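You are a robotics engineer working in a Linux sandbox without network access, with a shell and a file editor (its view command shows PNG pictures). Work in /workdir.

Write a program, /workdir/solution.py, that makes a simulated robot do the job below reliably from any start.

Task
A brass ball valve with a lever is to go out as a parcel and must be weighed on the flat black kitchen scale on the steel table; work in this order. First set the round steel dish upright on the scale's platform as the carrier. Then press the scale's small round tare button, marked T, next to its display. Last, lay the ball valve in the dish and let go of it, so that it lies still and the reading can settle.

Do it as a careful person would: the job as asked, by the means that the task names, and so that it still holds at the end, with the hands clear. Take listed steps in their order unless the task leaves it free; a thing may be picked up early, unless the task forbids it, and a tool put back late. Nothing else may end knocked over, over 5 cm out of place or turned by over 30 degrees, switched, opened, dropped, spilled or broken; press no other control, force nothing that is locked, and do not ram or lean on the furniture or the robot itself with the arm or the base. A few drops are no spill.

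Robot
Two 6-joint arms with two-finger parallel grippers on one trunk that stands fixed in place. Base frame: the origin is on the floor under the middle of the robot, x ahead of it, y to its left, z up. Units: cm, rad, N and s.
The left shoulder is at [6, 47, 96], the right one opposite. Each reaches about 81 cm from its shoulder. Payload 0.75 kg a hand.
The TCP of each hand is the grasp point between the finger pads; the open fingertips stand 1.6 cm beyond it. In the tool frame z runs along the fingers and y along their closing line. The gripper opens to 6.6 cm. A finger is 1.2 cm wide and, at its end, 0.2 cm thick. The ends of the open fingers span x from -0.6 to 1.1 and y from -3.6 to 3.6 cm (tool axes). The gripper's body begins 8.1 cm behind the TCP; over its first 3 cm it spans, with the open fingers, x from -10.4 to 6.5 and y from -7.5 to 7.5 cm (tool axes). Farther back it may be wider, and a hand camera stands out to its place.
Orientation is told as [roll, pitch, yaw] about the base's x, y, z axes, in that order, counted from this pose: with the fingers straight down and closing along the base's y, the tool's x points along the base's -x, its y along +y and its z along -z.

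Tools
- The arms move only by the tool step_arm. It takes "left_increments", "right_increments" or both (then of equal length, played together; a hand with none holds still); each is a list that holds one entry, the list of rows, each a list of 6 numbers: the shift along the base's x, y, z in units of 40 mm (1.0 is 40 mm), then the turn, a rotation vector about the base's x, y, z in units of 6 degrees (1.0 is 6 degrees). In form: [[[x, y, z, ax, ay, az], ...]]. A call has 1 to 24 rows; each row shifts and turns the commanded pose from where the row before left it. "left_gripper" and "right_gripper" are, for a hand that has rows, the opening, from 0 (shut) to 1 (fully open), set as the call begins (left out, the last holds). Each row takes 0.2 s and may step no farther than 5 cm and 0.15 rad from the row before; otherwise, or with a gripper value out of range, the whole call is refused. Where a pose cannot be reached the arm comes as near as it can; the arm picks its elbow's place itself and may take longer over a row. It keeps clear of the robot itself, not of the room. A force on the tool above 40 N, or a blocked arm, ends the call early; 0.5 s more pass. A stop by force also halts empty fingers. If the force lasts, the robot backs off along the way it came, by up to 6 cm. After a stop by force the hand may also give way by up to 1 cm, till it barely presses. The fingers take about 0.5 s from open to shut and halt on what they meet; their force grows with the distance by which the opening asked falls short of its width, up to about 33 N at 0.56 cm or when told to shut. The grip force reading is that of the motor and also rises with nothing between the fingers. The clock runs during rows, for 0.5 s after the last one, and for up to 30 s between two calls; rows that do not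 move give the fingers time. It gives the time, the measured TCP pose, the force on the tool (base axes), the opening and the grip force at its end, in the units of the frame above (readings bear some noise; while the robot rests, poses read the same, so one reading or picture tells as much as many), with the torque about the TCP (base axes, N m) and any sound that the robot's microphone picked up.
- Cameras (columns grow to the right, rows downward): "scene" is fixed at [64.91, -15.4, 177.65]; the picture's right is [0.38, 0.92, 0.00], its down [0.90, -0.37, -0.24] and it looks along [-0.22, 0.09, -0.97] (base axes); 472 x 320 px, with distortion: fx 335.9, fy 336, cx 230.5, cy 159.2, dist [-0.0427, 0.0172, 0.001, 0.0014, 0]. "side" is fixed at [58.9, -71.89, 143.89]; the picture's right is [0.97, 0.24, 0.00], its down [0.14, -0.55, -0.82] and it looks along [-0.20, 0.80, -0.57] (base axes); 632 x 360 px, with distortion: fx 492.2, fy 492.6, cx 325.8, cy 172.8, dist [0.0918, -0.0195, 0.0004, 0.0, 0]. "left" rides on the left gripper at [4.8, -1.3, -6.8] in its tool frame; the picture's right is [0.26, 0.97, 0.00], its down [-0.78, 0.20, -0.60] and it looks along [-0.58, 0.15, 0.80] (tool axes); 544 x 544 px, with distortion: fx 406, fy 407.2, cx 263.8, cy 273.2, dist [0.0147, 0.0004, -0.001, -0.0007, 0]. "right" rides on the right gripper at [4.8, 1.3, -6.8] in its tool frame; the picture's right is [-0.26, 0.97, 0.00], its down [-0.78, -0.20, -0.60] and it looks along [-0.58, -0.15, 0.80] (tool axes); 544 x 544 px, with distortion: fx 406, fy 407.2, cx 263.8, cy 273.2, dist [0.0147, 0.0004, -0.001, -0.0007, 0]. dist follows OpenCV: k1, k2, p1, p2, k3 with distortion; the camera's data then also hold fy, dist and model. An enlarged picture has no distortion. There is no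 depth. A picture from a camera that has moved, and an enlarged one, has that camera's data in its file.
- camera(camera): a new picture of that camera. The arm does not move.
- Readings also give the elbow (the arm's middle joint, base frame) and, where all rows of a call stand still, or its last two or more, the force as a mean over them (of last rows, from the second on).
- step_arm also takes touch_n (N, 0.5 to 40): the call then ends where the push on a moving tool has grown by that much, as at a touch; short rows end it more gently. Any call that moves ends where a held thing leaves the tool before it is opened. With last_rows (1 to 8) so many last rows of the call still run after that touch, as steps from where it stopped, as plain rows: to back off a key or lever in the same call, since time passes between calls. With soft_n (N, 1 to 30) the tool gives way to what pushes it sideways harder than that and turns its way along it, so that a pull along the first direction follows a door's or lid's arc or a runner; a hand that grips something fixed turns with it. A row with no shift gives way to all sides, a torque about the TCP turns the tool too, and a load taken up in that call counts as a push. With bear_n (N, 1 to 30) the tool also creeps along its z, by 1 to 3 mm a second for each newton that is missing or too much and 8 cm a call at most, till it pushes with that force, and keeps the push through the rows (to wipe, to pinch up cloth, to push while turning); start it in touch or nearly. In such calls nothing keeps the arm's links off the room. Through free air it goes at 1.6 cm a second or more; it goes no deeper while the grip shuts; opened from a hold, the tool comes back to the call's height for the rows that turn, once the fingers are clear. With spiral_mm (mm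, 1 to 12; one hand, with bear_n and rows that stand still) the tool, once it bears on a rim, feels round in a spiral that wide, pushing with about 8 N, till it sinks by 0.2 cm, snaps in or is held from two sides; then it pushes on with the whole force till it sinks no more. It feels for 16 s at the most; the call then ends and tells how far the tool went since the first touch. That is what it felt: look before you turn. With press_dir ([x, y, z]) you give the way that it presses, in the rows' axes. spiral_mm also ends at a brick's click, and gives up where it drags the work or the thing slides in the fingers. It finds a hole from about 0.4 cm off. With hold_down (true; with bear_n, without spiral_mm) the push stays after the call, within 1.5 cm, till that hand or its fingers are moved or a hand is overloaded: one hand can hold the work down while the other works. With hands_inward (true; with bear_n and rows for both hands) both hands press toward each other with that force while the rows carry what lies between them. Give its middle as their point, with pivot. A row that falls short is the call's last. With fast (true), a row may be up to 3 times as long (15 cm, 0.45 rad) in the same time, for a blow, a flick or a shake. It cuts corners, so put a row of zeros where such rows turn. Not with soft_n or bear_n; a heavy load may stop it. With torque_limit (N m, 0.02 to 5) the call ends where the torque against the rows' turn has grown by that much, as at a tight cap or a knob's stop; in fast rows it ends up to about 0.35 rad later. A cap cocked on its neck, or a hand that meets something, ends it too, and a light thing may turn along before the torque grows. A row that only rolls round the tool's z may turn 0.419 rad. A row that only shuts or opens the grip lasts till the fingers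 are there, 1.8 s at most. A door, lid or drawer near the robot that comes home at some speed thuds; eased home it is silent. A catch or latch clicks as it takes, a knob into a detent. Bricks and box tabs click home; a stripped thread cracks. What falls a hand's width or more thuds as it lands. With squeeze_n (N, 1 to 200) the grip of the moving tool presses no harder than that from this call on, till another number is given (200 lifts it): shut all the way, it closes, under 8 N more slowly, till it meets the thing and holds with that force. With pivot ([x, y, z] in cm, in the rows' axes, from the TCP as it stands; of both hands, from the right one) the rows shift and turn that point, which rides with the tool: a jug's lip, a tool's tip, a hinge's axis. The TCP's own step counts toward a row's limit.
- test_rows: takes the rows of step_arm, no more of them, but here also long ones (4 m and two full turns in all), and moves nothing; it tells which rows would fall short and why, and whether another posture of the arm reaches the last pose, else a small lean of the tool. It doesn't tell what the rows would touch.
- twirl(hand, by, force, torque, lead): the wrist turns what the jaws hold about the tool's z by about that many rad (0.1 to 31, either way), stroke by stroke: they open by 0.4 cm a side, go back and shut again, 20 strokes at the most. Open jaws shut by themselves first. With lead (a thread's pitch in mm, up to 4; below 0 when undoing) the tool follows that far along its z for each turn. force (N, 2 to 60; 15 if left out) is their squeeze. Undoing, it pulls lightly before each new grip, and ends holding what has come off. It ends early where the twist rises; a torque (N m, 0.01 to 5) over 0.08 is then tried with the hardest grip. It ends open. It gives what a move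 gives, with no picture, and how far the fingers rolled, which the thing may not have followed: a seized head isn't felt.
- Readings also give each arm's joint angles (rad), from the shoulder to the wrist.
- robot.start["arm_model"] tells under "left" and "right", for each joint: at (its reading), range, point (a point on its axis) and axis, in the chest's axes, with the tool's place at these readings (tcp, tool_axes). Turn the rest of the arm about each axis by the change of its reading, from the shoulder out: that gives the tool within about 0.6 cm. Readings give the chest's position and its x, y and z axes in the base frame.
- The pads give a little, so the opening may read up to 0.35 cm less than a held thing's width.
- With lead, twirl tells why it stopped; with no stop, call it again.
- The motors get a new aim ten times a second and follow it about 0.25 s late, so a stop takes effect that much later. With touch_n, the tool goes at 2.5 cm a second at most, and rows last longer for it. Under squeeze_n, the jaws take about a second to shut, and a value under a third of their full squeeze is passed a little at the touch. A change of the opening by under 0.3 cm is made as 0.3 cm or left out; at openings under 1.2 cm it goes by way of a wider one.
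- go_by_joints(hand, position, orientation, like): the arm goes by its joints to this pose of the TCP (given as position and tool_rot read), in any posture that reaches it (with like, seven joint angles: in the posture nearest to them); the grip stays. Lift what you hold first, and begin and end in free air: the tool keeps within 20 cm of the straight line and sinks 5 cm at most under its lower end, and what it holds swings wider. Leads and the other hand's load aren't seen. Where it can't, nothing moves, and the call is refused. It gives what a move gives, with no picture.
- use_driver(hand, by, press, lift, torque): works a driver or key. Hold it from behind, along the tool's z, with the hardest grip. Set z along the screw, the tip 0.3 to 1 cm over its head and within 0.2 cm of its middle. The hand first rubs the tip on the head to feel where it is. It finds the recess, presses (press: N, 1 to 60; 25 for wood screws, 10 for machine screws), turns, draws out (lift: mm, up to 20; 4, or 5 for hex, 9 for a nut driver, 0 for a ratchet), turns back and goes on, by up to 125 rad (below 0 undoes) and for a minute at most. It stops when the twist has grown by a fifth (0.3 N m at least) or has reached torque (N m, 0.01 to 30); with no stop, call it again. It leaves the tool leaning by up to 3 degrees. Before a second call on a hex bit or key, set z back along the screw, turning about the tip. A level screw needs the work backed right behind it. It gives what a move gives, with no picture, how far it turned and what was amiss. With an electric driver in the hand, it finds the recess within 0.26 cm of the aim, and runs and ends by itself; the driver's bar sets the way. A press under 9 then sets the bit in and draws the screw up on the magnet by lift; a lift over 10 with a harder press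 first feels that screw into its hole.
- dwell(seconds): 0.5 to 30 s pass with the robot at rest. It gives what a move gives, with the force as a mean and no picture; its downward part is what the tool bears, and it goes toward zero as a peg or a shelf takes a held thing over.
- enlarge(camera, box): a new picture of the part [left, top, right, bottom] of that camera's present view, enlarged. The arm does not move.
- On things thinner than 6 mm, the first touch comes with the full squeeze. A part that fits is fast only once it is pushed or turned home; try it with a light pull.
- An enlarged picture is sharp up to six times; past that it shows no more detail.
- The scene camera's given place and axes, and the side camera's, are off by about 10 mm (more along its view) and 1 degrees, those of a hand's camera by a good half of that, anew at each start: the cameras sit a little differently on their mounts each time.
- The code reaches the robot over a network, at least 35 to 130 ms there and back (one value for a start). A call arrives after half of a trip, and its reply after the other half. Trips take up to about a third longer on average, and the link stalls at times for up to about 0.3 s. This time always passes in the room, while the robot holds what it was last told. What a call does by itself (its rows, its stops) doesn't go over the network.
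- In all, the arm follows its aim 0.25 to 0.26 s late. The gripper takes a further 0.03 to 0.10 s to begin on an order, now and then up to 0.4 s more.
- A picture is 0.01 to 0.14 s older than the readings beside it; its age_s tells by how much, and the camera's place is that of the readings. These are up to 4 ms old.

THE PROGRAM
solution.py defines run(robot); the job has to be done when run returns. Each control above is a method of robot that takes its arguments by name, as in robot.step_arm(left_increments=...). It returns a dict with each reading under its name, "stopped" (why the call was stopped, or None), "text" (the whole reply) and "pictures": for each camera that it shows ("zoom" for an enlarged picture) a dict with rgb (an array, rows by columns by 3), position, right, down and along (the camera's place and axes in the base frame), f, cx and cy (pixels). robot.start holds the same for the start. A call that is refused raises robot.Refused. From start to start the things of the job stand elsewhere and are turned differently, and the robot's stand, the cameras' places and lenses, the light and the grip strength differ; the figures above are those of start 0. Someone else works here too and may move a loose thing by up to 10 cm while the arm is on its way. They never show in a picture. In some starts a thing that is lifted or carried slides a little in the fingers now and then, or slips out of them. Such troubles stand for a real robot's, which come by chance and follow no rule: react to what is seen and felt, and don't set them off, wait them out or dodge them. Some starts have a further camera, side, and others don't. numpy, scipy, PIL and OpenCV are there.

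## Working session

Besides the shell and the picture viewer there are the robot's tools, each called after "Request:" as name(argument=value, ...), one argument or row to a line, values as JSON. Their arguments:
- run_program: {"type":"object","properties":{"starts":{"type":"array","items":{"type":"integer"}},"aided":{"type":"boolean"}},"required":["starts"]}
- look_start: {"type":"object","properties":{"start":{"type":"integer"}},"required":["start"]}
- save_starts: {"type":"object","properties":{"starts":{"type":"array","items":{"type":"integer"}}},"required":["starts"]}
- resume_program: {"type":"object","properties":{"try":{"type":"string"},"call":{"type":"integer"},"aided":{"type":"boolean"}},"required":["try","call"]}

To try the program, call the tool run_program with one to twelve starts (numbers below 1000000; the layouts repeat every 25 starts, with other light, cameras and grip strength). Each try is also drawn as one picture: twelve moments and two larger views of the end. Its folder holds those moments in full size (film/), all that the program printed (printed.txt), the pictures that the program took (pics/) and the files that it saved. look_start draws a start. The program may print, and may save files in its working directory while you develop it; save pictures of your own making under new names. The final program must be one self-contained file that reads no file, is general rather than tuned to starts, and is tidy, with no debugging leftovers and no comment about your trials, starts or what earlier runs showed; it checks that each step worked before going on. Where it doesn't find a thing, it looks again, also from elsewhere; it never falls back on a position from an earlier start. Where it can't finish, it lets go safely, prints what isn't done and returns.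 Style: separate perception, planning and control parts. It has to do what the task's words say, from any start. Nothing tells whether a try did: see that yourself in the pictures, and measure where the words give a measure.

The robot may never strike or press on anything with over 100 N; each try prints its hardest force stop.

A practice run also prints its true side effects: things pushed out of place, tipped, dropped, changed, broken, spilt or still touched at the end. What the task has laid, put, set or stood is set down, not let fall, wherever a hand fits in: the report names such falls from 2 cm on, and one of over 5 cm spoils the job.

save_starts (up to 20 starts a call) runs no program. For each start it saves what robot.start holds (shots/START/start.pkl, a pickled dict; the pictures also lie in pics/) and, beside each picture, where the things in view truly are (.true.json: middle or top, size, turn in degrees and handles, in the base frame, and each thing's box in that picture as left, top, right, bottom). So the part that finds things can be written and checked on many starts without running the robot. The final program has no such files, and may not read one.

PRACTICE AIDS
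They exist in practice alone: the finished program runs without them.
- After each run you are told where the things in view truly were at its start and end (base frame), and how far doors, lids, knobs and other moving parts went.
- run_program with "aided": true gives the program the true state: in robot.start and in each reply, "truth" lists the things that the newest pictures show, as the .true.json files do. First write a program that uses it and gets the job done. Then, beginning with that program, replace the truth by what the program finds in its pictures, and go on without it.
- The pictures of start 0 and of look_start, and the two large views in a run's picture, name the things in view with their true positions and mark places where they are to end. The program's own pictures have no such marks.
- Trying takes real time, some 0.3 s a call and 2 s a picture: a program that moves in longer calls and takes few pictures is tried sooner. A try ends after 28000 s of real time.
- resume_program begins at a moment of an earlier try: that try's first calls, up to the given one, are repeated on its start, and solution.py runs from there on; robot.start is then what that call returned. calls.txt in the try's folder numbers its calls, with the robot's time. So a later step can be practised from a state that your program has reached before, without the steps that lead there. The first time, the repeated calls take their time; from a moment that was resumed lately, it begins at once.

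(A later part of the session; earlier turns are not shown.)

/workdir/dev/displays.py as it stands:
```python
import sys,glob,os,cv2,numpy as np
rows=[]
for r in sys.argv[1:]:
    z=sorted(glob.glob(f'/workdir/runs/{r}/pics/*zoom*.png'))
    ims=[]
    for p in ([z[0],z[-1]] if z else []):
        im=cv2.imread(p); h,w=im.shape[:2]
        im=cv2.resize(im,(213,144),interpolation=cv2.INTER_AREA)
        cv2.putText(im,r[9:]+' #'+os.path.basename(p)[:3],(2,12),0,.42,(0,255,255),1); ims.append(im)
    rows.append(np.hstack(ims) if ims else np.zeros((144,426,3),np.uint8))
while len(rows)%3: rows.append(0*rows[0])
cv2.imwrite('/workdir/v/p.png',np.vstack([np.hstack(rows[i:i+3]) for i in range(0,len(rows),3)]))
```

View /workdir/v/q.png

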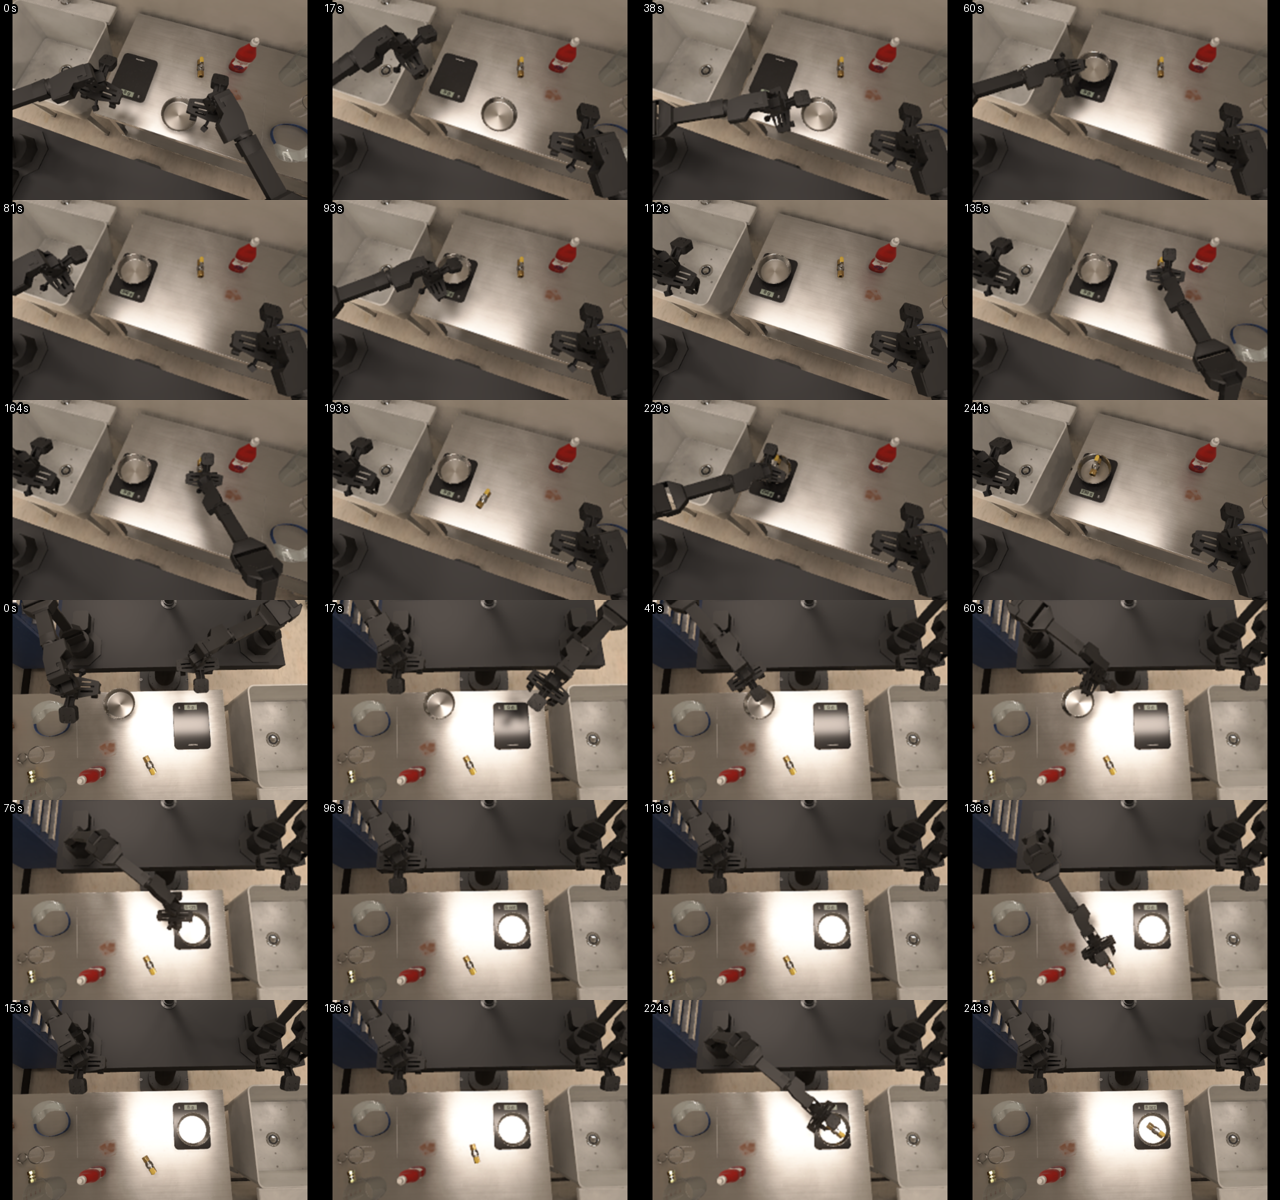

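Request:
run_program(
  starts=[461,462,463,464,465,466,467,468,469,470,471,472],
)

```text
start 461: the program ran to its end; ended at 261 s after 155 calls; force stops 0; side effects: none; picture: runs/050_start461/film.png
truly, at the start (base frame, cm): steel parts dish middle [42.5, -14.9, 87.1], turned -161.0 degrees; kitchen scale pan top [64.8, 8.0, 86.8], turned -90.0 degrees; kitchen scale tare button middle [54.4, 2.5, 86.9], slid to -0.0 (shut 0.0, open 0.2); ball valve middle [60.3, -15.5, 87.2], turned 102.0 degrees; ball valve lever middle [60.0, -14.0, 89.8], turned to 0.0 degrees (shut 90.0, open 0.0); stirring rod middle [50.0, -46.5, 85.3], turned 4.0 degrees; kitchen scale middle [63.0, 8.0, 85.9], turned -90.0 degrees
truly, at the end (base frame, cm): steel parts dish middle [65.4, 8.3, 88.9], turned -142.0 degrees; kitchen scale pan top [64.8, 8.0, 86.8], turned -90.0 degrees; kitchen scale tare button middle [54.4, 2.5, 86.9], slid to -0.0 (shut 0.0, open 0.2); ball valve middle [66.7, 7.6, 90.4], turned -30.0 degrees; stirring rod middle [50.0, -46.5, 85.3], turned 4.0 degrees; safety goggles middle [44.0, -58.0, 88.7], turned -70.0 degrees
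truly, parts that move: kitchen scale tare button slides from 0 (shut) to 2 (open) mm: -0 at the start, -0 to 2 on the way, -0 at the end; ball valve lever turns from 90 (shut) to 0 (open) degrees: 0 at the start, 0 to 0 on the way, 0 at the end
Done: the valve lies in the dish on the tared scale.

start 462: the program ran to its end; ended at 210 s after 121 calls; force stops 0; side effects: none; picture: runs/050_start462/film.png
truly, at the start (base frame, cm): steel parts dish middle [45.8, -11.5, 87.1], turned 88.0 degrees; kitchen scale pan top [53.8, 11.8, 86.8], turned -90.0 degrees; kitchen scale tare button middle [43.4, 6.3, 86.9], slid to -0.0 (shut 0.0, open 0.2); ball valve middle [66.5, -14.1, 87.2], turned 12.0 degrees; kitchen scale middle [52.0, 11.8, 85.9], turned -90.0 degrees; ball valve lever middle [68.0, -13.8, 89.8], turned to 0.0 degrees (shut 90.0, open 0.0); stirring rod middle [50.0, -46.5, 85.3], turned 4.0 degrees; washing-up liquid middle [72.0, -32.2, 96.2], turned -90.0 degrees
truly, at the end (base frame, cm): steel parts dish middle [53.3, 11.4, 88.9], turned 107.0 degrees; kitchen scale pan top [53.8, 11.8, 86.8], turned -90.0 degrees; kitchen scale tare button middle [43.4, 6.3, 86.9], slid to -0.0 (shut 0.0, open 0.2); ball valve middle [54.2, 10.9, 90.4], turned 4.0 degrees; stirring rod middle [50.0, -46.5, 85.3], turned 4.0 degrees; safety goggles middle [44.0, -58.0, 88.7], turned -70.0 degrees; ball valve lever middle [55.7, 11.0, 93.0], turned to 0.0 degrees (shut 90.0, open 0.0); kitchen scale middle [52.0, 11.8, 85.9], turned -90.0 degrees
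truly, parts that move: kitchen scale tare button slides from 0 (shut) to 2 (open) mm: -0 at the start, -0 to 2 on the way, -0 at the end; ball valve lever turns from 90 (shut) to 0 (open) degrees: 0 at the start, 0 to 0 on the way, 0 at the end
Done: the valve lies in the dish on the tared scale.

start 463: the program ran to its end; ended at 278 s after 159 calls; force stops 0; side effects: none; picture: runs/050_start463/film.png
truly, at the start (base frame, cm): steel parts dish middle [48.1, -18.5, 87.1], turned 87.0 degrees; kitchen scale pan top [59.9, 8.0, 86.8], turned -90.0 degrees; kitchen scale tare button middle [49.5, 2.5, 86.9], slid to -0.0 (shut 0.0, open 0.2); ball valve middle [75.3, -17.5, 87.2], turned 83.0 degrees; kitchen scale middle [58.1, 8.0, 85.9], turned -90.0 degrees; stirring rod middle [50.0, -46.5, 85.3], turned 4.0 degrees
truly, at the end (base frame, cm): steel parts dish middle [60.2, 7.3, 88.9], turned 86.0 degrees; kitchen scale pan top [59.9, 8.0, 86.8], turned -90.0 degrees; kitchen scale tare button middle [49.5, 2.5, 86.9], slid to -0.0 (shut 0.0, open 0.2); ball valve middle [61.3, 6.7, 90.4], turned -29.0 degrees; stirring rod middle [50.0, -46.5, 85.3], turned 4.0 degrees; safety goggles middle [44.0, -58.0, 88.7], turned -70.0 degrees
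truly, parts that move: kitchen scale tare button slides from 0 (shut) to 2 (open) mm: -0 at the start, -0 to 2 on the way, -0 at the end; ball valve lever turns from 90 (shut) to 0 (open) degrees: 0 at the start, 0 to 0 on the way, 0 at the end
Done: the valve lies in the dish on the tared scale.

start 464: the program ran to its end; ended at 216 s after 125 calls; force stops 0; side effects: none; picture: runs/050_start464/film.png
truly, at the start (base frame, cm): steel parts dish middle [40.3, 1.0, 87.1], turned 172.0 degrees; kitchen scale pan top [53.8, 19.0, 86.8], turned -90.0 degrees; kitchen scale tare button middle [43.4, 13.5, 86.9], slid to -0.0 (shut 0.0, open 0.2); ball valve middle [55.5, -11.1, 87.2], turned -33.0 degrees; ball valve lever middle [56.8, -11.9, 89.8], turned to 0.0 degrees (shut 90.0, open 0.0); kitchen scale middle [52.0, 19.0, 85.9], turned -90.0 degrees; stirring rod middle [50.0, -31.5, 85.3], turned 4.0 degrees; safety goggles middle [44.0, -43.0, 88.7], turned -70.0 degrees; washing-up liquid middle [72.0, -25.0, 96.2], turned -90.0 degrees
truly, at the end (base frame, cm): steel parts dish middle [54.0, 18.7, 88.9], turned -161.0 degrees; kitchen scale pan top [53.8, 19.0, 86.8], turned -90.0 degrees; kitchen scale tare button middle [43.4, 13.5, 86.9], slid to -0.0 (shut 0.0, open 0.2); ball valve middle [54.0, 18.6, 90.4], turned 11.0 degrees; safety goggles middle [44.0, -43.0, 88.7], turned -70.0 degrees; stirring rod middle [50.0, -31.5, 85.3], turned 4.0 degrees; ball valve lever middle [55.5, 18.9, 93.0], turned to 0.0 degrees (shut 90.0, open 0.0); kitchen scale middle [52.0, 19.0, 85.9], turned -90.0 degrees; lab beaker middle [59.8, -45.0, 89.7], turned 0.0 degrees; copper elbow middle [46.0, -65.0, 86.2], turned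 -160.0 degrees
truly, parts that move: kitchen scale tare button slides from 0 (shut) to 2 (open) mm: -0 at the start, -0 to 2 on the way, -0 at the end; ball valve lever turns from 90 (shut) to 0 (open) degrees: 0 at the start, 0 to 0 on the way, 0 at the end
Setback: the dish is not where it was seen
Done: the valve lies in the dish on the tared scale.

start 465: the program ran to its end; ended at 293 s after 168 calls; force stops 0; side effects: none; picture: runs/050_start465/film.png
truly, at the start (base frame, cm): steel parts dish middle [40.9, -13.1, 87.1], turned -108.0 degrees; kitchen scale pan top [53.8, 16.0, 86.8], turned -90.0 degrees; kitchen scale tare button middle [43.4, 10.5, 86.9], slid to -0.0 (shut 0.0, open 0.2); ball valve middle [74.1, -15.7, 87.2], turned 42.0 degrees; kitchen scale middle [52.0, 16.0, 85.9], turned -90.0 degrees; stirring rod middle [50.0, -41.5, 85.3], turned 4.0 degrees
truly, at the end (base frame, cm): steel parts dish middle [54.2, 16.2, 88.9], turned -93.0 degrees; kitchen scale pan top [53.8, 16.0, 86.8], turned -90.0 degrees; kitchen scale tare button middle [43.4, 10.5, 86.9], slid to -0.0 (shut 0.0, open 0.2); ball valve middle [55.3, 16.2, 90.4], turned 10.0 degrees; safety goggles middle [44.0, -53.0, 88.7], turned -70.0 degrees; stirring rod middle [50.0, -41.5, 85.3], turned 4.0 degrees; ball valve lever middle [56.8, 16.4, 93.0], turned to 0.0 degrees (shut 90.0, open 0.0); kitchen scale middle [52.0, 16.0, 85.9], turned -90.0 degrees; lab beaker middle [59.8, -55.0, 89.7], turned 0.0 degrees
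truly, parts that move: kitchen scale tare button slides from 0 (shut) to 2 (open) mm: -0 at the start, -0 to 2 on the way, -0 at the end; ball valve lever turns from 90 (shut) to 0 (open) degrees: 0 at the start, 0 to 0 on the way, 0 at the end
Done: the valve lies in the dish on the tared scale.

start 466: the program ran to its end; ended at 262 s after 154 calls; force stops 0; side effects: none; picture: runs/050_start466/film.png
truly, at the start (base frame, cm): steel parts dish middle [45.3, -5.5, 87.1], turned -121.0 degrees; kitchen scale pan top [50.5, 18.0, 86.8], turned -90.0 degrees; kitchen scale tare button middle [40.1, 12.5, 86.9], slid to -0.0 (shut 0.0, open 0.2); ball valve middle [65.1, -7.5, 87.2], turned 53.0 degrees; kitchen scale middle [48.7, 18.0, 85.9], turned -90.0 degrees; ball valve lever middle [66.0, -6.3, 89.8], turned to 0.0 degrees (shut 90.0, open 0.0); stirring rod middle [50.0, -36.5, 85.3], turned 4.0 degrees; washing-up liquid middle [68.7, -26.0, 96.2], turned -90.0 degrees; safety goggles middle [44.0, -48.0, 88.7], turned -70.0 degrees
truly, at the end (base frame, cm): steel parts dish middle [50.6, 17.5, 88.9], turned -91.0 degrees; kitchen scale pan top [50.5, 18.0, 86.8], turned -90.0 degrees; kitchen scale tare button middle [40.1, 12.5, 86.9], slid to -0.0 (shut 0.0, open 0.2); ball valve middle [50.6, 17.4, 90.4], turned 119.0 degrees; safety goggles middle [44.0, -48.0, 88.7], turned -70.0 degrees; ball valve lever middle [49.9, 18.7, 93.0], turned to 0.0 degrees (shut 90.0, open 0.0); stirring rod middle [50.0, -36.5, 85.3], turned 4.0 degrees; kitchen scale middle [48.7, 18.0, 85.9], turned -90.0 degrees; lab beaker middle [59.8, -50.0, 89.7], turned 0.0 degrees; washing-up liquid middle [68.7, -26.0, 96.2], turned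 -90.0 degrees
truly, parts that move: kitchen scale tare button slides from 0 (shut) to 2 (open) mm: -0 at the start, -0 to 2 on the way, -0 at the end; ball valve lever turns from 90 (shut) to 0 (open) degrees: 0 at the start, 0 to 0 on the way, 0 at the end
Setback: the dish is not where it was seen
Done: the valve lies in the dish on the tared scale.

start 467: the program ran to its end; ended at 207 s after 118 calls; force stops 0; side effects: none; picture: runs/050_start467/film.png
truly, at the start (base frame, cm): steel parts dish middle [37.7, -5.6, 87.1], turned 12.0 degrees; kitchen scale pan top [53.8, 21.8, 86.8], turned -90.0 degrees; kitchen scale tare button middle [43.4, 16.3, 86.9], slid to -0.0 (shut 0.0, open 0.2); ball valve middle [56.1, -13.2, 87.2], turned -88.0 degrees; ball valve lever middle [56.2, -14.7, 89.8], turned to 0.0 degrees (shut 90.0, open 0.0); kitchen scale middle [52.0, 21.8, 85.9], turned -90.0 degrees; stirring rod middle [50.0, -36.5, 85.3], turned 4.0 degrees; washing-up liquid middle [72.0, -22.2, 96.2], turned -90.0 degrees; safety goggles middle [44.0, -48.0, 88.7], turned -70.0 degrees
truly, at the end (base frame, cm): steel parts dish middle [54.2, 21.4, 88.9], turned 48.0 degrees; kitchen scale pan top [53.8, 21.8, 86.8], turned -90.0 degrees; kitchen scale tare button middle [43.4, 16.3, 86.9], slid to -0.0 (shut 0.0, open 0.2); ball valve middle [54.4, 21.1, 90.4], turned -70.0 degrees; safety goggles middle [44.0, -48.0, 88.7], turned -70.0 degrees; stirring rod middle [50.0, -36.5, 85.3], turned 4.0 degrees; ball valve lever middle [54.9, 19.7, 93.0], turned to 0.0 degrees (shut 90.0, open 0.0); kitchen scale middle [52.0, 21.8, 85.9], turned -90.0 degrees; lab beaker middle [59.8, -50.0, 89.7], turned 0.0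 degrees
truly, parts that move: kitchen scale tare button slides from 0 (shut) to 2 (open) mm: -0 at the start, -0 to 2 on the way, -0 at the end; ball valve lever turns from 90 (shut) to 0 (open) degrees: 0 at the start, 0 to 0 on the way, 0 at the end
Done: the valve lies in the dish on the tared scale.

start 468: the program ran to its end; ended at 196 s after 121 calls; force stops 0; side effects: none; picture: runs/050_start468/film.png
truly, at the start (base frame, cm): steel parts dish middle [39.8, -4.8, 87.1], turned 93.0 degrees; kitchen scale pan top [53.8, 28.6, 86.8], turned -90.0 degrees; kitchen scale tare button middle [43.4, 23.1, 86.9], slid to -0.0 (shut 0.0, open 0.2); ball valve middle [62.6, -5.3, 87.2], turned 162.0 degrees; kitchen scale middle [52.0, 28.6, 85.9], turned -90.0 degrees; ball valve lever middle [61.2, -4.8, 89.8], turned to 0.0 degrees (shut 90.0, open 0.0); stirring rod middle [50.0, -31.5, 85.3], turned 4.0 degrees; safety goggles middle [44.0, -43.0, 88.7], turned -70.0 degrees; washing-up liquid middle [72.0, -15.4, 96.2], turned -90.0 degrees
truly, at the end (base frame, cm): steel parts dish middle [54.0, 28.8, 88.9], turned 133.0 degrees; kitchen scale pan top [53.8, 28.6, 86.8], turned -90.0 degrees; kitchen scale tare button middle [43.4, 23.1, 86.9], slid to -0.0 (shut 0.0, open 0.2); ball valve middle [54.3, 28.6, 90.4], turned -59.0 degrees; safety goggles middle [44.0, -43.0, 88.7], turned -70.0 degrees; ball valve lever middle [55.1, 27.3, 93.0], turned to 0.0 degrees (shut 90.0, open 0.0); stirring rod middle [50.0, -31.5, 85.3], turned 4.0 degrees; kitchen scale middle [52.0, 28.6, 85.9], turned -90.0 degrees; lab beaker middle [59.8, -45.0, 89.7], turned 0.0 degrees; copper elbow middle [46.0, -65.0, 86.2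], turned -160.0 degrees
truly, parts that move: kitchen scale tare button slides from 0 (shut) to 2 (open) mm: -0 at the start, -0 to 2 on the way, -0 at the end; ball valve lever turns from 90 (shut) to 0 (open) degrees: 0 at the start, 0 to 0 on the way, 0 at the end
Done: the valve lies in the dish on the tared scale.

start 469: the program ran to its end; ended at 215 s after 125 calls; force stops 0; side effects: none; picture: runs/050_start469/film.png
truly, at the start (base frame, cm): steel parts dish middle [40.7, -5.3, 87.1], turned -149.0 degrees; kitchen scale pan top [53.8, 23.8, 86.8], turned -90.0 degrees; kitchen scale tare button middle [43.4, 18.3, 86.9], slid to -0.0 (shut 0.0, open 0.2); ball valve middle [62.3, -4.4, 87.2], turned 37.0 degrees; kitchen scale middle [52.0, 23.8, 85.9], turned -90.0 degrees; ball valve lever middle [63.5, -3.5, 89.8], turned to 0.0 degrees (shut 90.0, open 0.0); stirring rod middle [50.0, -36.5, 85.3], turned 4.0 degrees; washing-up liquid middle [72.0, -20.2, 96.2], turned -90.0 degrees; safety goggles middle [44.0, -48.0, 88.7], turned -70.0 degrees
truly, at the end (base frame, cm): steel parts dish middle [54.3, 23.9, 88.9], turned -119.0 degrees; kitchen scale pan top [53.8, 23.8, 86.8], turned -90.0 degrees; kitchen scale tare button middle [43.4, 18.3, 86.9], slid to -0.0 (shut 0.0, open 0.2); ball valve middle [54.3, 23.9, 90.4], turned 21.0 degrees; safety goggles middle [44.0, -48.0, 88.7], turned -70.0 degrees; ball valve lever middle [55.7, 24.4, 93.0], turned to 0.0 degrees (shut 90.0, open 0.0); stirring rod middle [50.0, -36.5, 85.3], turned 4.0 degrees; kitchen scale middle [52.0, 23.8, 85.9], turned -90.0 degrees; lab beaker middle [59.8, -50.0, 89.7], turned 0.0 degrees
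truly, parts that move: kitchen scale tare button slides from 0 (shut) to 2 (open) mm: -0 at the start, -0 to 2 on the way, -0 at the end; ball valve lever turns from 90 (shut) to 0 (open) degrees: 0 at the start, 0 to 0 on the way, 0 at the end
Setback: the valve is not where it was seen
Done: the valve lies in the dish on the tared scale.

start 470: the program ran to its end; ended at 181 s after 106 calls; force stops 0; side effects: none; picture: runs/050_start470/film.png
truly, at the start (base frame, cm): steel parts dish middle [49.2, -5.0, 87.1], turned -159.0 degrees; kitchen scale pan top [53.8, 27.4, 86.8], turned -90.0 degrees; kitchen scale tare button middle [43.4, 21.9, 86.9], slid to -0.0 (shut 0.0, open 0.2); ball valve middle [64.0, 8.9, 87.2], turned 2.0 degrees; copper elbow middle [46.0, -70.0, 86.2], turned -160.0 degrees; safety goggles middle [44.0, -48.0, 88.7], turned -70.0 degrees; hose clip middle [62.0, -62.0, 85.6], turned 70.0 degrees; lab beaker middle [59.8, -50.0, 89.7], turned 0.0 degrees; kitchen scale middle [52.0, 27.4, 85.9], turned -90.0 degrees; stirring rod middle [50.0, -36.5, 85.3], turned 4.0 degrees; washer middle [63.9, -86.2, 85.5], turned 0.0 degrees; parts bin middle [66.0, -86.0, 91.2], turned -90.0 degrees; fluxed brass coupling middle [70.0, -56.0, 86.4], turned 15.0 degrees; washer middle [64.0, -89.0, 85.5], turned 0.0 degrees; washer middle [67.0, -89.0, 85.5], turned 0.0 degrees; washer middle [69.7, -88.9, 85.5], turned 0.0 degrees
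truly, at the end (base frame, cm): steel parts dish middle [53.9, 27.2, 88.9], turned -131.0 degrees; kitchen scale pan top [53.8, 27.4, 86.8], turned -90.0 degrees; kitchen scale tare button middle [43.4, 21.9, 86.9], slid to -0.0 (shut 0.0, open 0.2); ball valve middle [55.0, 27.4, 90.4], turned 9.0 degrees; safety goggles middle [44.0, -48.0, 88.7], turned -70.0 degrees; ball valve lever middle [56.4, 27.6, 93.0], turned to 0.0 degrees (shut 90.0, open 0.0); stirring rod middle [50.0, -36.5, 85.3], turned 4.0 degrees; kitchen scale middle [52.0, 27.4, 85.9], turned -90.0 degrees; lab beaker middle [59.8, -50.0, 89.7], turned 0.0 degrees
truly, parts that move: kitchen scale tare button slides from 0 (shut) to 2 (open) mm: -0 at the start, -0 to 2 on the way, -0 at the end; ball valve lever turns from 90 (shut) to 0 (open) degrees: 0 at the start, 0 to 0 on the way, 0 at the end
Setback: the left arm was held up: stopped in row 6 (left hand): the held thing left the tool; the commanded pose is now the measured one
Done: the valve lies in the dish on the tared scale.

start 471: the program ran to its end; ended at 238 s after 145 calls; force stops 0; side effects: none; picture: runs/050_start471/film.png
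truly, at the start (base frame, cm): steel parts dish middle [40.6, -18.4, 87.1], turned 99.0 degrees; kitchen scale pan top [53.8, 7.4, 86.8], turned -90.0 degrees; kitchen scale tare button middle [43.4, 1.9, 86.9], slid to -0.0 (shut 0.0, open 0.2); ball valve middle [66.2, -8.5, 87.2], turned -12.0 degrees; kitchen scale middle [52.0, 7.4, 85.9], turned -90.0 degrees; stirring rod middle [50.0, -41.5, 85.3], turned 4.0 degrees; ball valve lever middle [67.7, -8.8, 89.8], turned to 0.0 degrees (shut 90.0, open 0.0); safety goggles middle [44.0, -53.0, 88.7], turned -70.0 degrees
truly, at the end (base frame, cm): steel parts dish middle [53.8, 7.1, 88.9], turned 126.0 degrees; kitchen scale pan top [53.8, 7.4, 86.8], turned -90.0 degrees; kitchen scale tare button middle [43.4, 1.9, 86.9], slid to -0.0 (shut 0.0, open 0.2); ball valve middle [55.0, 6.9, 90.4], turned -12.0 degrees; safety goggles middle [44.0, -53.0, 88.7], turned -70.0 degrees; stirring rod middle [50.0, -41.5, 85.3], turned 4.0 degrees; ball valve lever middle [56.5, 6.6, 93.0], turned to 0.0 degrees (shut 90.0, open 0.0); kitchen scale middle [52.0, 7.4, 85.9], turned -90.0 degrees; lab beaker middle [59.8, -55.0, 89.7], turned 0.0 degrees
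truly, parts that move: kitchen scale tare button slides from 0 (shut) to 2 (open) mm: -0 at the start, -0 to 2 on the way, -0 at the end; ball valve lever turns from 90 (shut) to 0 (open) degrees: 0 at the start, 0 to 0 on the way, 0 at the end
Done: the valve lies in the dish on the tared scale.

start 472: the program ran to its end; ended at 246 s after 147 calls; force stops 0; side effects: none; picture: runs/050_start472/film.png
truly, at the start (base frame, cm): steel parts dish middle [39.7, -17.1, 87.1], turned -120.0 degrees; kitchen scale pan top [61.6, 8.0, 86.8], turned -90.0 degrees; kitchen scale tare button middle [51.2, 2.5, 86.9], slid to -0.0 (shut 0.0, open 0.2); ball valve middle [68.3, -10.3, 87.2], turned 0.0 degrees; kitchen scale middle [59.8, 8.0, 85.9], turned -90.0 degrees; stirring rod middle [50.0, -46.5, 85.3], turned 4.0 degrees; ball valve lever middle [69.8, -10.3, 89.8], turned to 0.0 degrees (shut 90.0, open 0.0)
truly, at the end (base frame, cm): steel parts dish middle [61.6, 7.7, 88.9], turned -78.0 degrees; kitchen scale pan top [61.6, 8.0, 86.8], turned -90.0 degrees; kitchen scale tare button middle [51.2, 2.5, 86.9], slid to -0.0 (shut 0.0, open 0.2); ball valve middle [62.6, 7.1, 90.4], turned -30.0 degrees; stirring rod middle [50.0, -46.5, 85.3], turned 4.0 degrees; safety goggles middle [44.0, -58.0, 88.7], turned -70.0 degrees
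truly, parts that move: kitchen scale tare button slides from 0 (shut) to 2 (open) mm: -0 at the start, -0 to 2 on the way, -0 at the end; ball valve lever turns from 90 (shut) to 0 (open) degrees: 0 at the start, 0 to 0 on the way, 0 at the end
Done: the valve lies in the dish on the tared scale.
```

```bash
cd /workdir; python dev/displays.py $(cd runs; ls -d 050_*); python - <<'EOF'
import cv2,numpy as np
a=cv2.imread('v/p.png'); b=cv2.imread('runs/050_start470/film.png')[:600]
w=min(a.shape[1],b.shape[1])
cv2.imwrite('v/q.png',np.vstack([a[:,:w],b[:,:w]]))
EOF
```

```text
(no output)
```

View /workdir/v/q.png

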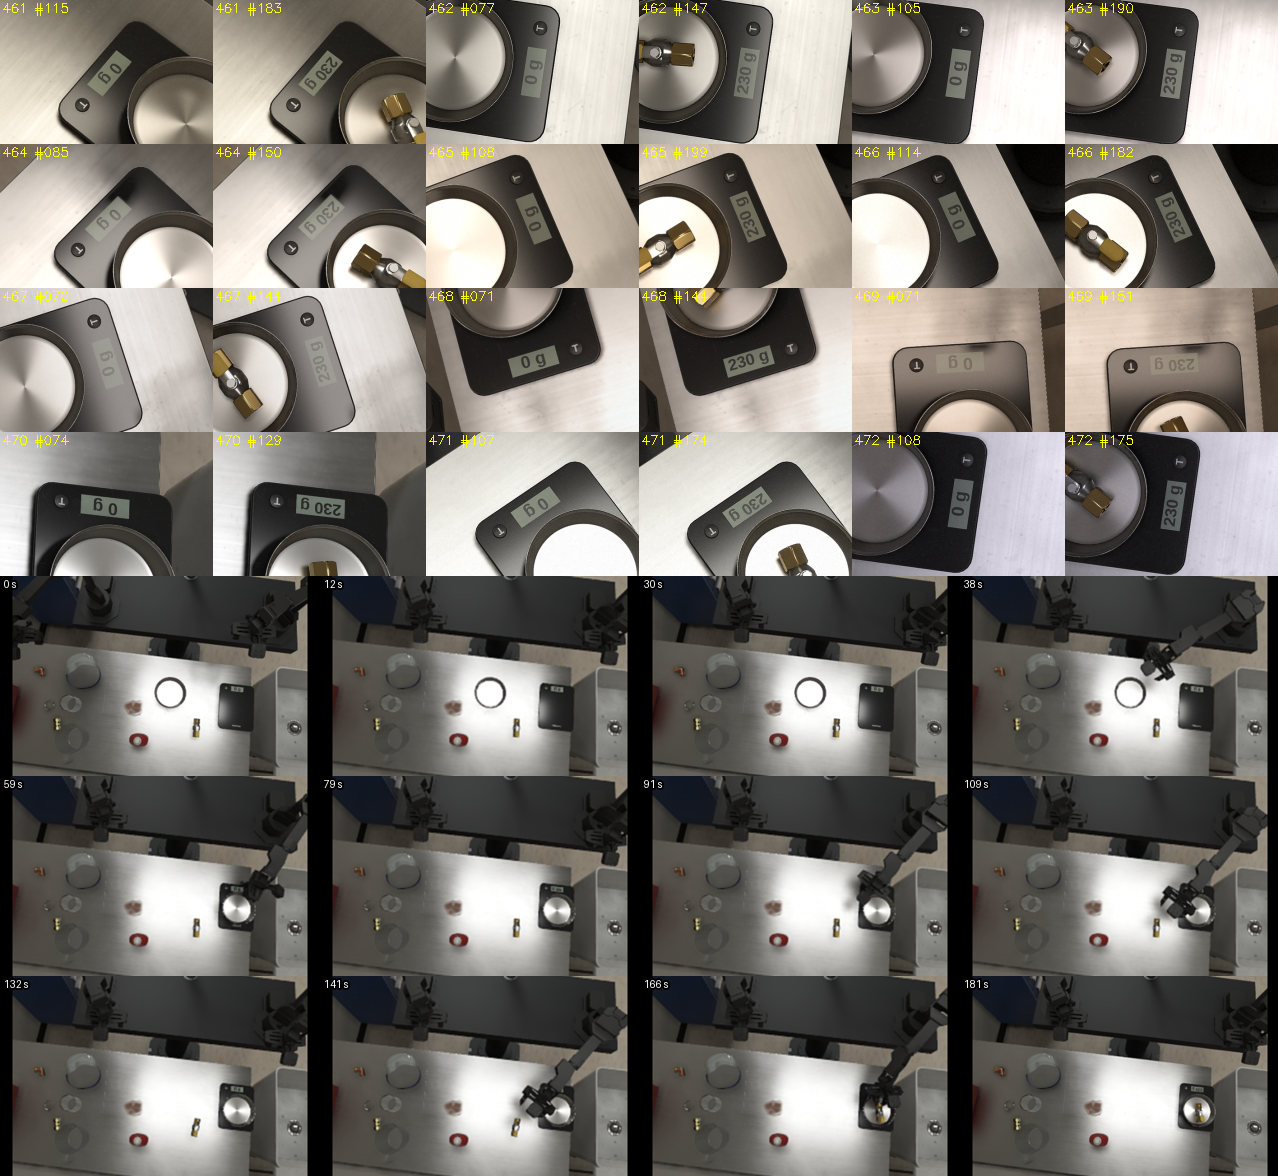

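```bash
cd /workdir; cat src/c_planning.py | sed -n 1,330p
```

```text
# ======================================================================================= Planning
# Every pose of a hand gets a strain: well under 1 when it is easy, and rising steeply toward the
# end of the arm's reach, the joints' limits and anything that the hand could touch.

STRAIN_LIMIT = 14.0
FINGERTIP = shift(-0.47, 0, -1.567)  # the tool's pose, seen from the middle of the fingers' tips


@dataclass
class World:
    """Where things are believed to be."""
    table: float = TABLE_HEIGHT
    scale: np.ndarray = None
    dish: np.ndarray = None
    valve: np.ndarray = None
    bottle: np.ndarray = None
    proven_top: tuple = ()  # the least and greatest x and y that are known to be table

    def without(self, name):
        return replace(self, **{name: None})

    def beside_scale(self, pose):
        """How far a place lies outside the scale's edge, and in which direction."""
        if self.scale is None:
            return np.inf, 0.0
        inner = np.subtract(SCALE_HALF, SCALE_CORNER)
        local = apply(inverse(self.scale), origin(pose))[:2]
        x, y = local - local.clip(-inner, inner)
        return np.hypot(x, y) - SCALE_CORNER, heading(self.scale) + np.arctan2(y, x)

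    def frame(self, name):
        return level_frame(getattr(self, name))

    def carried_to(self, name, frame):
        """A carried thing's pose with its level frame here; the valve hangs as it lay."""
        return frame if name == "dish" else frame @ inverse(self.frame(name)) @ self.valve

    def leave_under(self, name, frame):
        """Take a carried thing to have come to rest straight below this frame."""
        if name == "dish":
            self.dish = self.dish_rests(frame)[0]
        else:
            self.valve = self.carried_to(name, level_frame(frame))
            self.valve[2, 3] = self.valve_height(frame)

    def prove_top(self):
        """Take the box round the three things, wherever they have rested, to be table."""
        corners = np.concatenate([apply(self.scale, slab(((-11.0, 8.5), (11.0, 8.5)), 0, 0)),
                                  circle(origin(self.dish), DISH_RIM, 4),
                                  circle(origin(self.valve), VALVE_HALF, 4)])[:, :2]
        corners = np.array([*corners, *self.proven_top])
        self.proven_top = corners.min(0), corners.max(0)

    def dish_is_placed(self, tolerance):
        return bool(distance(self.dish, self.scale @ shift(*PAN)) < tolerance)

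    def valve_is_in_dish(self):
        return self.valve is not None and distance(self.valve, self.dish) < 4.0

    def valve_is_in_the_way(self):
        """Whether the valve lies in the dish, on the scale or against it."""
        balls, radius = thing_balls("valve")
        over = abs(apply(inverse(self.scale) @ self.valve, balls)[:, :2]) - radius < SCALE_HALF
        return self.valve_is_in_dish() or over.all(1).any()

    def dish_rests(self, pose):
        """How the dish may rest about here: on the table, on the scale or leaning on its edge."""
        beside, outward = self.beside_scale(pose)
        lean = np.arctan2(SCALE_HEIGHT, DISH_FOOT + np.clip(beside, 0.7, DISH_FOOT))
        aslant = shift(0, 0, DISH_FOOT * np.sin(lean)) @ turn("z", outward) @ turn("y", lean)
        rests = ((beside > 1.5, np.eye(4)), (beside < 2.5, shift(0, 0, SCALE_HEIGHT)),
                 (-1.8 < beside < 6.5, aslant))
        return [shift(*origin(pose)[:2], self.table) @ rest for likely, rest in rests if likely]

    def valve_height(self, pose):
        """The height of the valve's bore when it rests at this place."""
        if self.dish is not None and distance(pose, self.dish) < DISH_FLOOR:
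            return self.dish[2, 3] + DISH_FLOOR_HEIGHT + VALVE_BORE_HEIGHT
        return self.table + SCALE_HEIGHT * (self.beside_scale(pose)[0] < 0) + VALVE_BORE_HEIGHT

    def room_for(self, name, poses):
        """The gap between the dish or the valve, at these poses, and the other things."""
        balls, radius = thing_balls(name)
        return replace(self.without(name), table=-np.inf).gap(apply(poses, balls)).min(-1) - radius

    def gap(self, points):
        return np.minimum(self.gap_to_supports(points), self.gap_to_things(points))

    def gap_to_supports(self, points, allowance=0.0):
        """The gap to table and scale; the allowance counts in full only over their tops."""
        gap = points[..., 2] - self.table + allowance
        if self.scale is not None:
            local = apply(inverse(self.scale), points)
            outside = np.maximum(abs(local[..., :2]) - SCALE_HALF + SCALE_CORNER, 0)
            beside, above = np.linalg.norm(outside, axis=-1) - SCALE_CORNER, local[..., 2]
            over = np.where(above > 0, np.hypot(beside.clip(0), above), 3 * above)
            gap = np.minimum(gap, np.maximum(over + allowance, beside + 0.4 * allowance))
        return gap

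    def gap_to_things(self, points):
        gap = np.full(points.shape[:-1], np.inf)
        if self.dish is not None:
            local = apply(inverse(self.dish), points)
            section = np.stack([np.linalg.norm(local[..., :2], axis=-1), local[..., 2]], -1)
            gap = np.minimum(gap, gap_to_bar(section, (6.1, 0.3), (7.2, DISH_HEIGHT), 0.2))
        if self.valve is not None:
            gap = np.minimum(gap, gap_to_valve(apply(inverse(self.valve), points)))
        if self.bottle is not None:
            local = apply(inverse(self.bottle), points)
            local[..., 2] -= local[..., 2].clip(0, BOTTLE_HEIGHT - 1)
            half = BOTTLE_HALF[0] - BOTTLE_HALF[1]
            gap = np.minimum(gap, gap_to_bar(local, (-half, 0, 0), (half, 0, 0), BOTTLE_HALF[1]))
        return gap


def gap_to_bar(points, first, second, radius):
    points, axis = points - first, np.subtract(second, first)
    share = (points @ axis / (axis @ axis)).clip(0, 1)
    return np.linalg.norm(points - share[..., None] * axis, axis=-1) - radius


def gap_to_lever(points):
    return gap_to_bar(points, (0, 0, 2.8), (3.7, 0, 3.1), 0.8)


def gap_to_valve(points):
    return np.minimum(gap_to_bar(points, (-3.1, 0, 0), (3.1, 0, 0), 1.6), gap_to_lever(points))


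def body_balls(opening):
    """Centres and radii of balls round the fingers' roots, the rail, the camera and the wrist."""
    balls = [(0, side * (opening / 2 + 0.7), -6.0, 1.8) for side in (-1, 1)]
    balls += [(x, y, -9.2, 1.2) for x in (-1.5, 1.5) for y in (-6.4, -3.6, 3.6, 6.4)]
    balls += [(5.2, y, -7.5, 1.2) for y in (-1.4, 0.0, 1.4)]
    balls += [(0, 0, -10.5, 3.3), (-7.8, 0, -11.0, 3.2), (0, 0, -15.5, 3.5), (0, 0, -21.0, 4.5)]
    return np.array(balls)[:, :3], np.array(balls)[:, 3]


def hand_balls(opening):
    """The hand as balls in the tool frame: centres, radii, and how near the table each may come."""
    fingers = finger_corners(opening, (0.0, 1.5, 3.0, 5.0))
    allowance = np.broadcast_to(np.array([1.5, 0.9, 0.3, 0.0])[:, None, None], fingers.shape[:-1])
    centres, radii = body_balls(opening)
    return (np.concatenate([fingers.reshape(-1, 3), centres]),
            np.r_[np.zeros(allowance.size), radii], np.r_[allowance.ravel(), 0 * radii])


def thing_balls(name):
    """The dish or the valve as centres and radii of balls in its own frame."""
    if name == "dish":
        rims = [circle((0, 0, DISH_HEIGHT - 0.3), DISH_RIM - 0.3, 16), circle((0, 0, 0.3), 5.9, 16)]
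        return np.concatenate(rims), 0.3
    return np.array([(-3.0, 0, 0), (0, 0, 0), (3.0, 0, 0), (3.0, 0, 2.0)]), VALVE_RADIUS


class Linkage:
    """An arm's geometry. The joints: waist, shoulder, elbow, forearm roll, wrist bend and roll."""
    UPPER_ARM, FOREARM, HAND = 30.585, 30.005, 19.97

    def __init__(self, shoulder):
        self.shoulder = np.asarray(shoulder, float)
        self.skew = np.zeros(3)  # the turn from the tool's axes as they read to the true ones

    def as_read(self, tool):
        return twisted(tool, -self.skew)

    def stretch(self, reading):
        return np.linalg.norm(apply(reading, (0, 0, -self.HAND)) - self.shoulder, axis=-1)

    def bearing(self, pose):
        offset = origin(pose) - self.shoulder
        return np.arctan2(offset[..., 1], offset[..., 0])

    def joints(self, reading):
        a, b = self.UPPER_ARM, self.FOREARM
        x, y, z = np.moveaxis(apply(reading, (0, 0, -self.HAND)) - self.shoulder, -1, 0)
        span = self.stretch(reading).clip(5.0, a + b - 0.01)
        waist = np.arctan2(y, x)
        slope = np.arctan2(z, np.hypot(x, y))
        shoulder = slope + np.arccos((a * a + span ** 2 - b * b) / (2 * a * span))
        elbow = np.arccos((span ** 2 - a * a - b * b) / (2 * a * b))
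        wrist = turn("y", shoulder - elbow) @ turn("z", -waist) @ reading @ turn("y", -np.pi / 2)
        return np.stack([waist, shoulder, elbow, np.arctan2(wrist[..., 1, 0], -wrist[..., 2, 0]),
                         np.arccos(wrist[..., 0, 0].clip(-1, 1)),
                         np.arctan2(wrist[..., 0, 1], wrist[..., 0, 2])], -1)

    def reading(self, joints):
        waist, shoulder, elbow, forearm, bend, roll = np.moveaxis(joints, -1, 0)
        return (shift(*self.shoulder) @ turn("z", waist) @ turn("y", -shoulder)
                @ shift(self.UPPER_ARM, 0, 0) @ turn("y", elbow) @ shift(self.FOREARM, 0, 0)
                @ turn("x", forearm) @ turn("y", bend) @ turn("x", roll) @ shift(self.HAND, 0, 0)
                @ turn("y", np.pi / 2))

    def strain(self, tool, daring=False):
        """With daring, the arm may straighten nearly all the way."""
        reading = self.as_read(tool)
        stretch = self.stretch(reading)
        _, _, _, forearm, bend, roll = np.moveaxis(self.joints(reading), -1, 0)
        return (barrier(stretch - 56.2, 1.3 if daring else 0.7) + barrier(30 - stretch, 2.0)
                + barrier(0.36 - bend, 0.06) + barrier(bend - 1.98, 0.06)
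                + barrier(abs(forearm) - 1.6, 0.15) + barrier(abs(roll) - 2.5, 0.14))


def barrier(excess, width):
    return np.exp(np.minimum(excess / width, 12.0))


def strain(arm, world, tools, opening, margin=0.0, load=None, daring=False):
    """The strain of tool poses; margin is extra room to keep, load the Grip on a carried thing."""
    flat = tools.reshape(-1, 4, 4)
    total = arm.strain(flat, daring)
    centres, radii, allowance = hand_balls(opening)
    reachable = np.flatnonzero(total < 20 * STRAIN_LIMIT)
    for part in (reachable[first:first + 4000] for first in range(0, len(reachable), 4000)):
        points = apply(flat[part], centres).reshape(-1, 3)
        gap = np.minimum(world.gap_to_supports(points, np.tile(allowance, len(part))),
                         world.gap_to_things(points)).reshape(-1, len(radii)) - radii
        total[part] += barrier(1.2 + margin - gap.min(1), 0.5)
        if load is not None:
            balls, radius = thing_balls(load.name)
            points = apply(flat[part] @ inverse(load.hold), balls).reshape(-1, 3)
            gap = world.gap(points).reshape(-1, len(balls)) - radius
            total[part] += barrier(load.room - gap.min(1), 0.25)
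    return total.reshape(tools.shape[:-2])


@dataclass
class Grip:
    """A way to hold a thing; the tool's poses are given in the thing's level frame."""
    name: str
    take: np.ndarray  # as the fingers shut
    lift: np.ndarray  # as the thing leaves its support
    hold: np.ndarray  # when the thing, sagging a little or lined up by the pads, hangs level
    opening: float  # on the way in
    width: tuple  # the least and most that the shut fingers may read
    room: float  # to be kept round the carried thing, which may slide down or droop
    doubt: float  # how much less it is liked than the best of grips
    slight: bool = False  # whether just the fingers' tips get a hold

    def raised(self, tool, final=False):
        """The tool's pose as it carries the thing above this one; the valve has a rim to clear."""
        extra = DISH_DEPTH - 0.3 if final and self.name == "valve" else 0.4
        return shift(0, 0, self.room + extra) @ tool

    @property
    def steep(self):
        """Whether the fingers point down steeply enough to reach over the dish's rim."""
        return self.hold[2, 2] < -np.cos(45 * DEG)

    @property
    def release(self):
        """The opening on the way out, when the thing lies midway between the fingers."""
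        return min(self.opening, NARROW_OPENING)


def dish_grips(dish):
    """Grips on the dish's wall; some slant along it to gain reach, and let it hang lower."""
    as_it_rests, grips = inverse(level_frame(dish)) @ dish, []
    for angle, roll, slant in zip(*grid(np.arange(0, 360, 15), (-90, 90), (0, -28, 28))):
        slanted = slant != 0
        take, hold = (turn("z", angle * DEG) @ shift(-7.0, 0, height)
                      @ leaning(0, lean * DEG, roll * DEG)
                      @ turn("y", slant * DEG) @ shift(-0.35, 0, 0)
                      for height, lean in ((3.35, 15), (3.35 + 0.5 * slanted, 19)))
        grips.append(Grip("dish", as_it_rests @ take, as_it_rests @ hold, hold, 4.2, (0.08, 0.9),
                          2.8, 3.0 * slanted))
    return grips


def crossing(place, way, lean, askew):
    """The tool with its pads across the valve at a place along it."""
    return shift(place, 0, 0) @ leaning(way + askew, lean) @ shift(-0.25, 0, -0.6)


def pinching(overlap, way, lean, askew):
    """The tool with its tips just past both corners of the valve's end, and clear of its flanks."""
    corner = VALVE_FLAT * abs(np.sin(askew))
    tips = shift(corner + overlap, -np.tan(askew) * (corner + overlap / 2), -0.35)
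    return (turn("z", way) @ shift(0.15 - VALVE_HALF, 0, 0) @ turn("z", askew) @ tips
            @ leaning(0.0, lean) @ FINGERTIP)


def valve_holds(upright, plain):
    """Ways to hold the valve: a function from askew to the tool, askew, opening, width and doubt.

    Unless plain, some are narrow, some are askew, so that the pads line the valve up as they shut,
    and some pinch just its end to gain reach. On its side, it offers only the leverless end.
    """
    places = [(-2.95, 0.0), (0.0, 1.5), (2.95, 1.5)] if upright else [(-2.65, 0.0)]
    styles = [(0, FULL_OPENING), (0, NARROW_OPENING)]
    styles += [(askew, FULL_OPENING) for askew in (-10, 10, -20, 20, -30, 30, -40, 40)]
    for (place, doubt), way, lean in itertools.product(places, (0, np.pi), range(0, 57, 7)):
        tool = functools.partial(crossing, place, way, lean * DEG)
        for askew, opening in styles[:1 if plain else 8 if place else 6]:
            yield (tool, askew * DEG, opening, 2 * (VALVE_FLAT if place else VALVE_RADIUS),
                   doubt + (lean * DEG) ** 2 + (askew / 13) ** 2)
    ends = [] if plain else [0, np.pi] if upright else [0]
    for overlap, way, lean in itertools.product((1.4, 0.9), ends, (42, 49, 56, 60)):
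        tool = functools.partial(pinching, overlap, way, lean * DEG)
        for askew, opening in styles:
            yield (tool, askew * DEG, opening, 2 * VALVE_FLAT,
                   3.0 / overlap ** 2 + (lean * DEG) ** 2 + (askew / 22) ** 2)


def valve_grips(valve, plain=False):
    """Those ways to hold the valve that keep off its lever. On its side, it droops when carried."""
    upright, into_valve, grips = is_upright(valve), inverse(valve) @ level_frame(valve), []
    for tool, askew, opening, width, doubt in valve_holds(upright, plain):
        take, hold = tool(askew), tool(0.0)
        tools = into_valve @ np.stack([take, hold])
        fingers = finger_corners(width + 0.2, np.arange(6.0)).reshape(-1, 3)
        centres, radii = body_balls(width)
        if (gap_to_lever(apply(tools, fingers)).min() > 0.3
                and (gap_to_valve(apply(tools, centres)) - radii).min() > 1.6):
            grips.append(Grip("valve", take, take, hold, opening, (2.1, 3.8),
                              2.1 if upright else 4.6, doubt + 0.5 * (FULL_OPENING - opening),
                              slight=tool.func is pinching))
    return grips


def grips_for(name, pose, plain=False):
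    return dish_grips(pose) if name == "dish" else valve_grips(pose, plain)


def backed_off(tool):
    """The pose from which the open fingers go in, and to which they come out."""
    return shift(0, 0, 1.8) @ tool @ shift(0, 0, -5.0)
```

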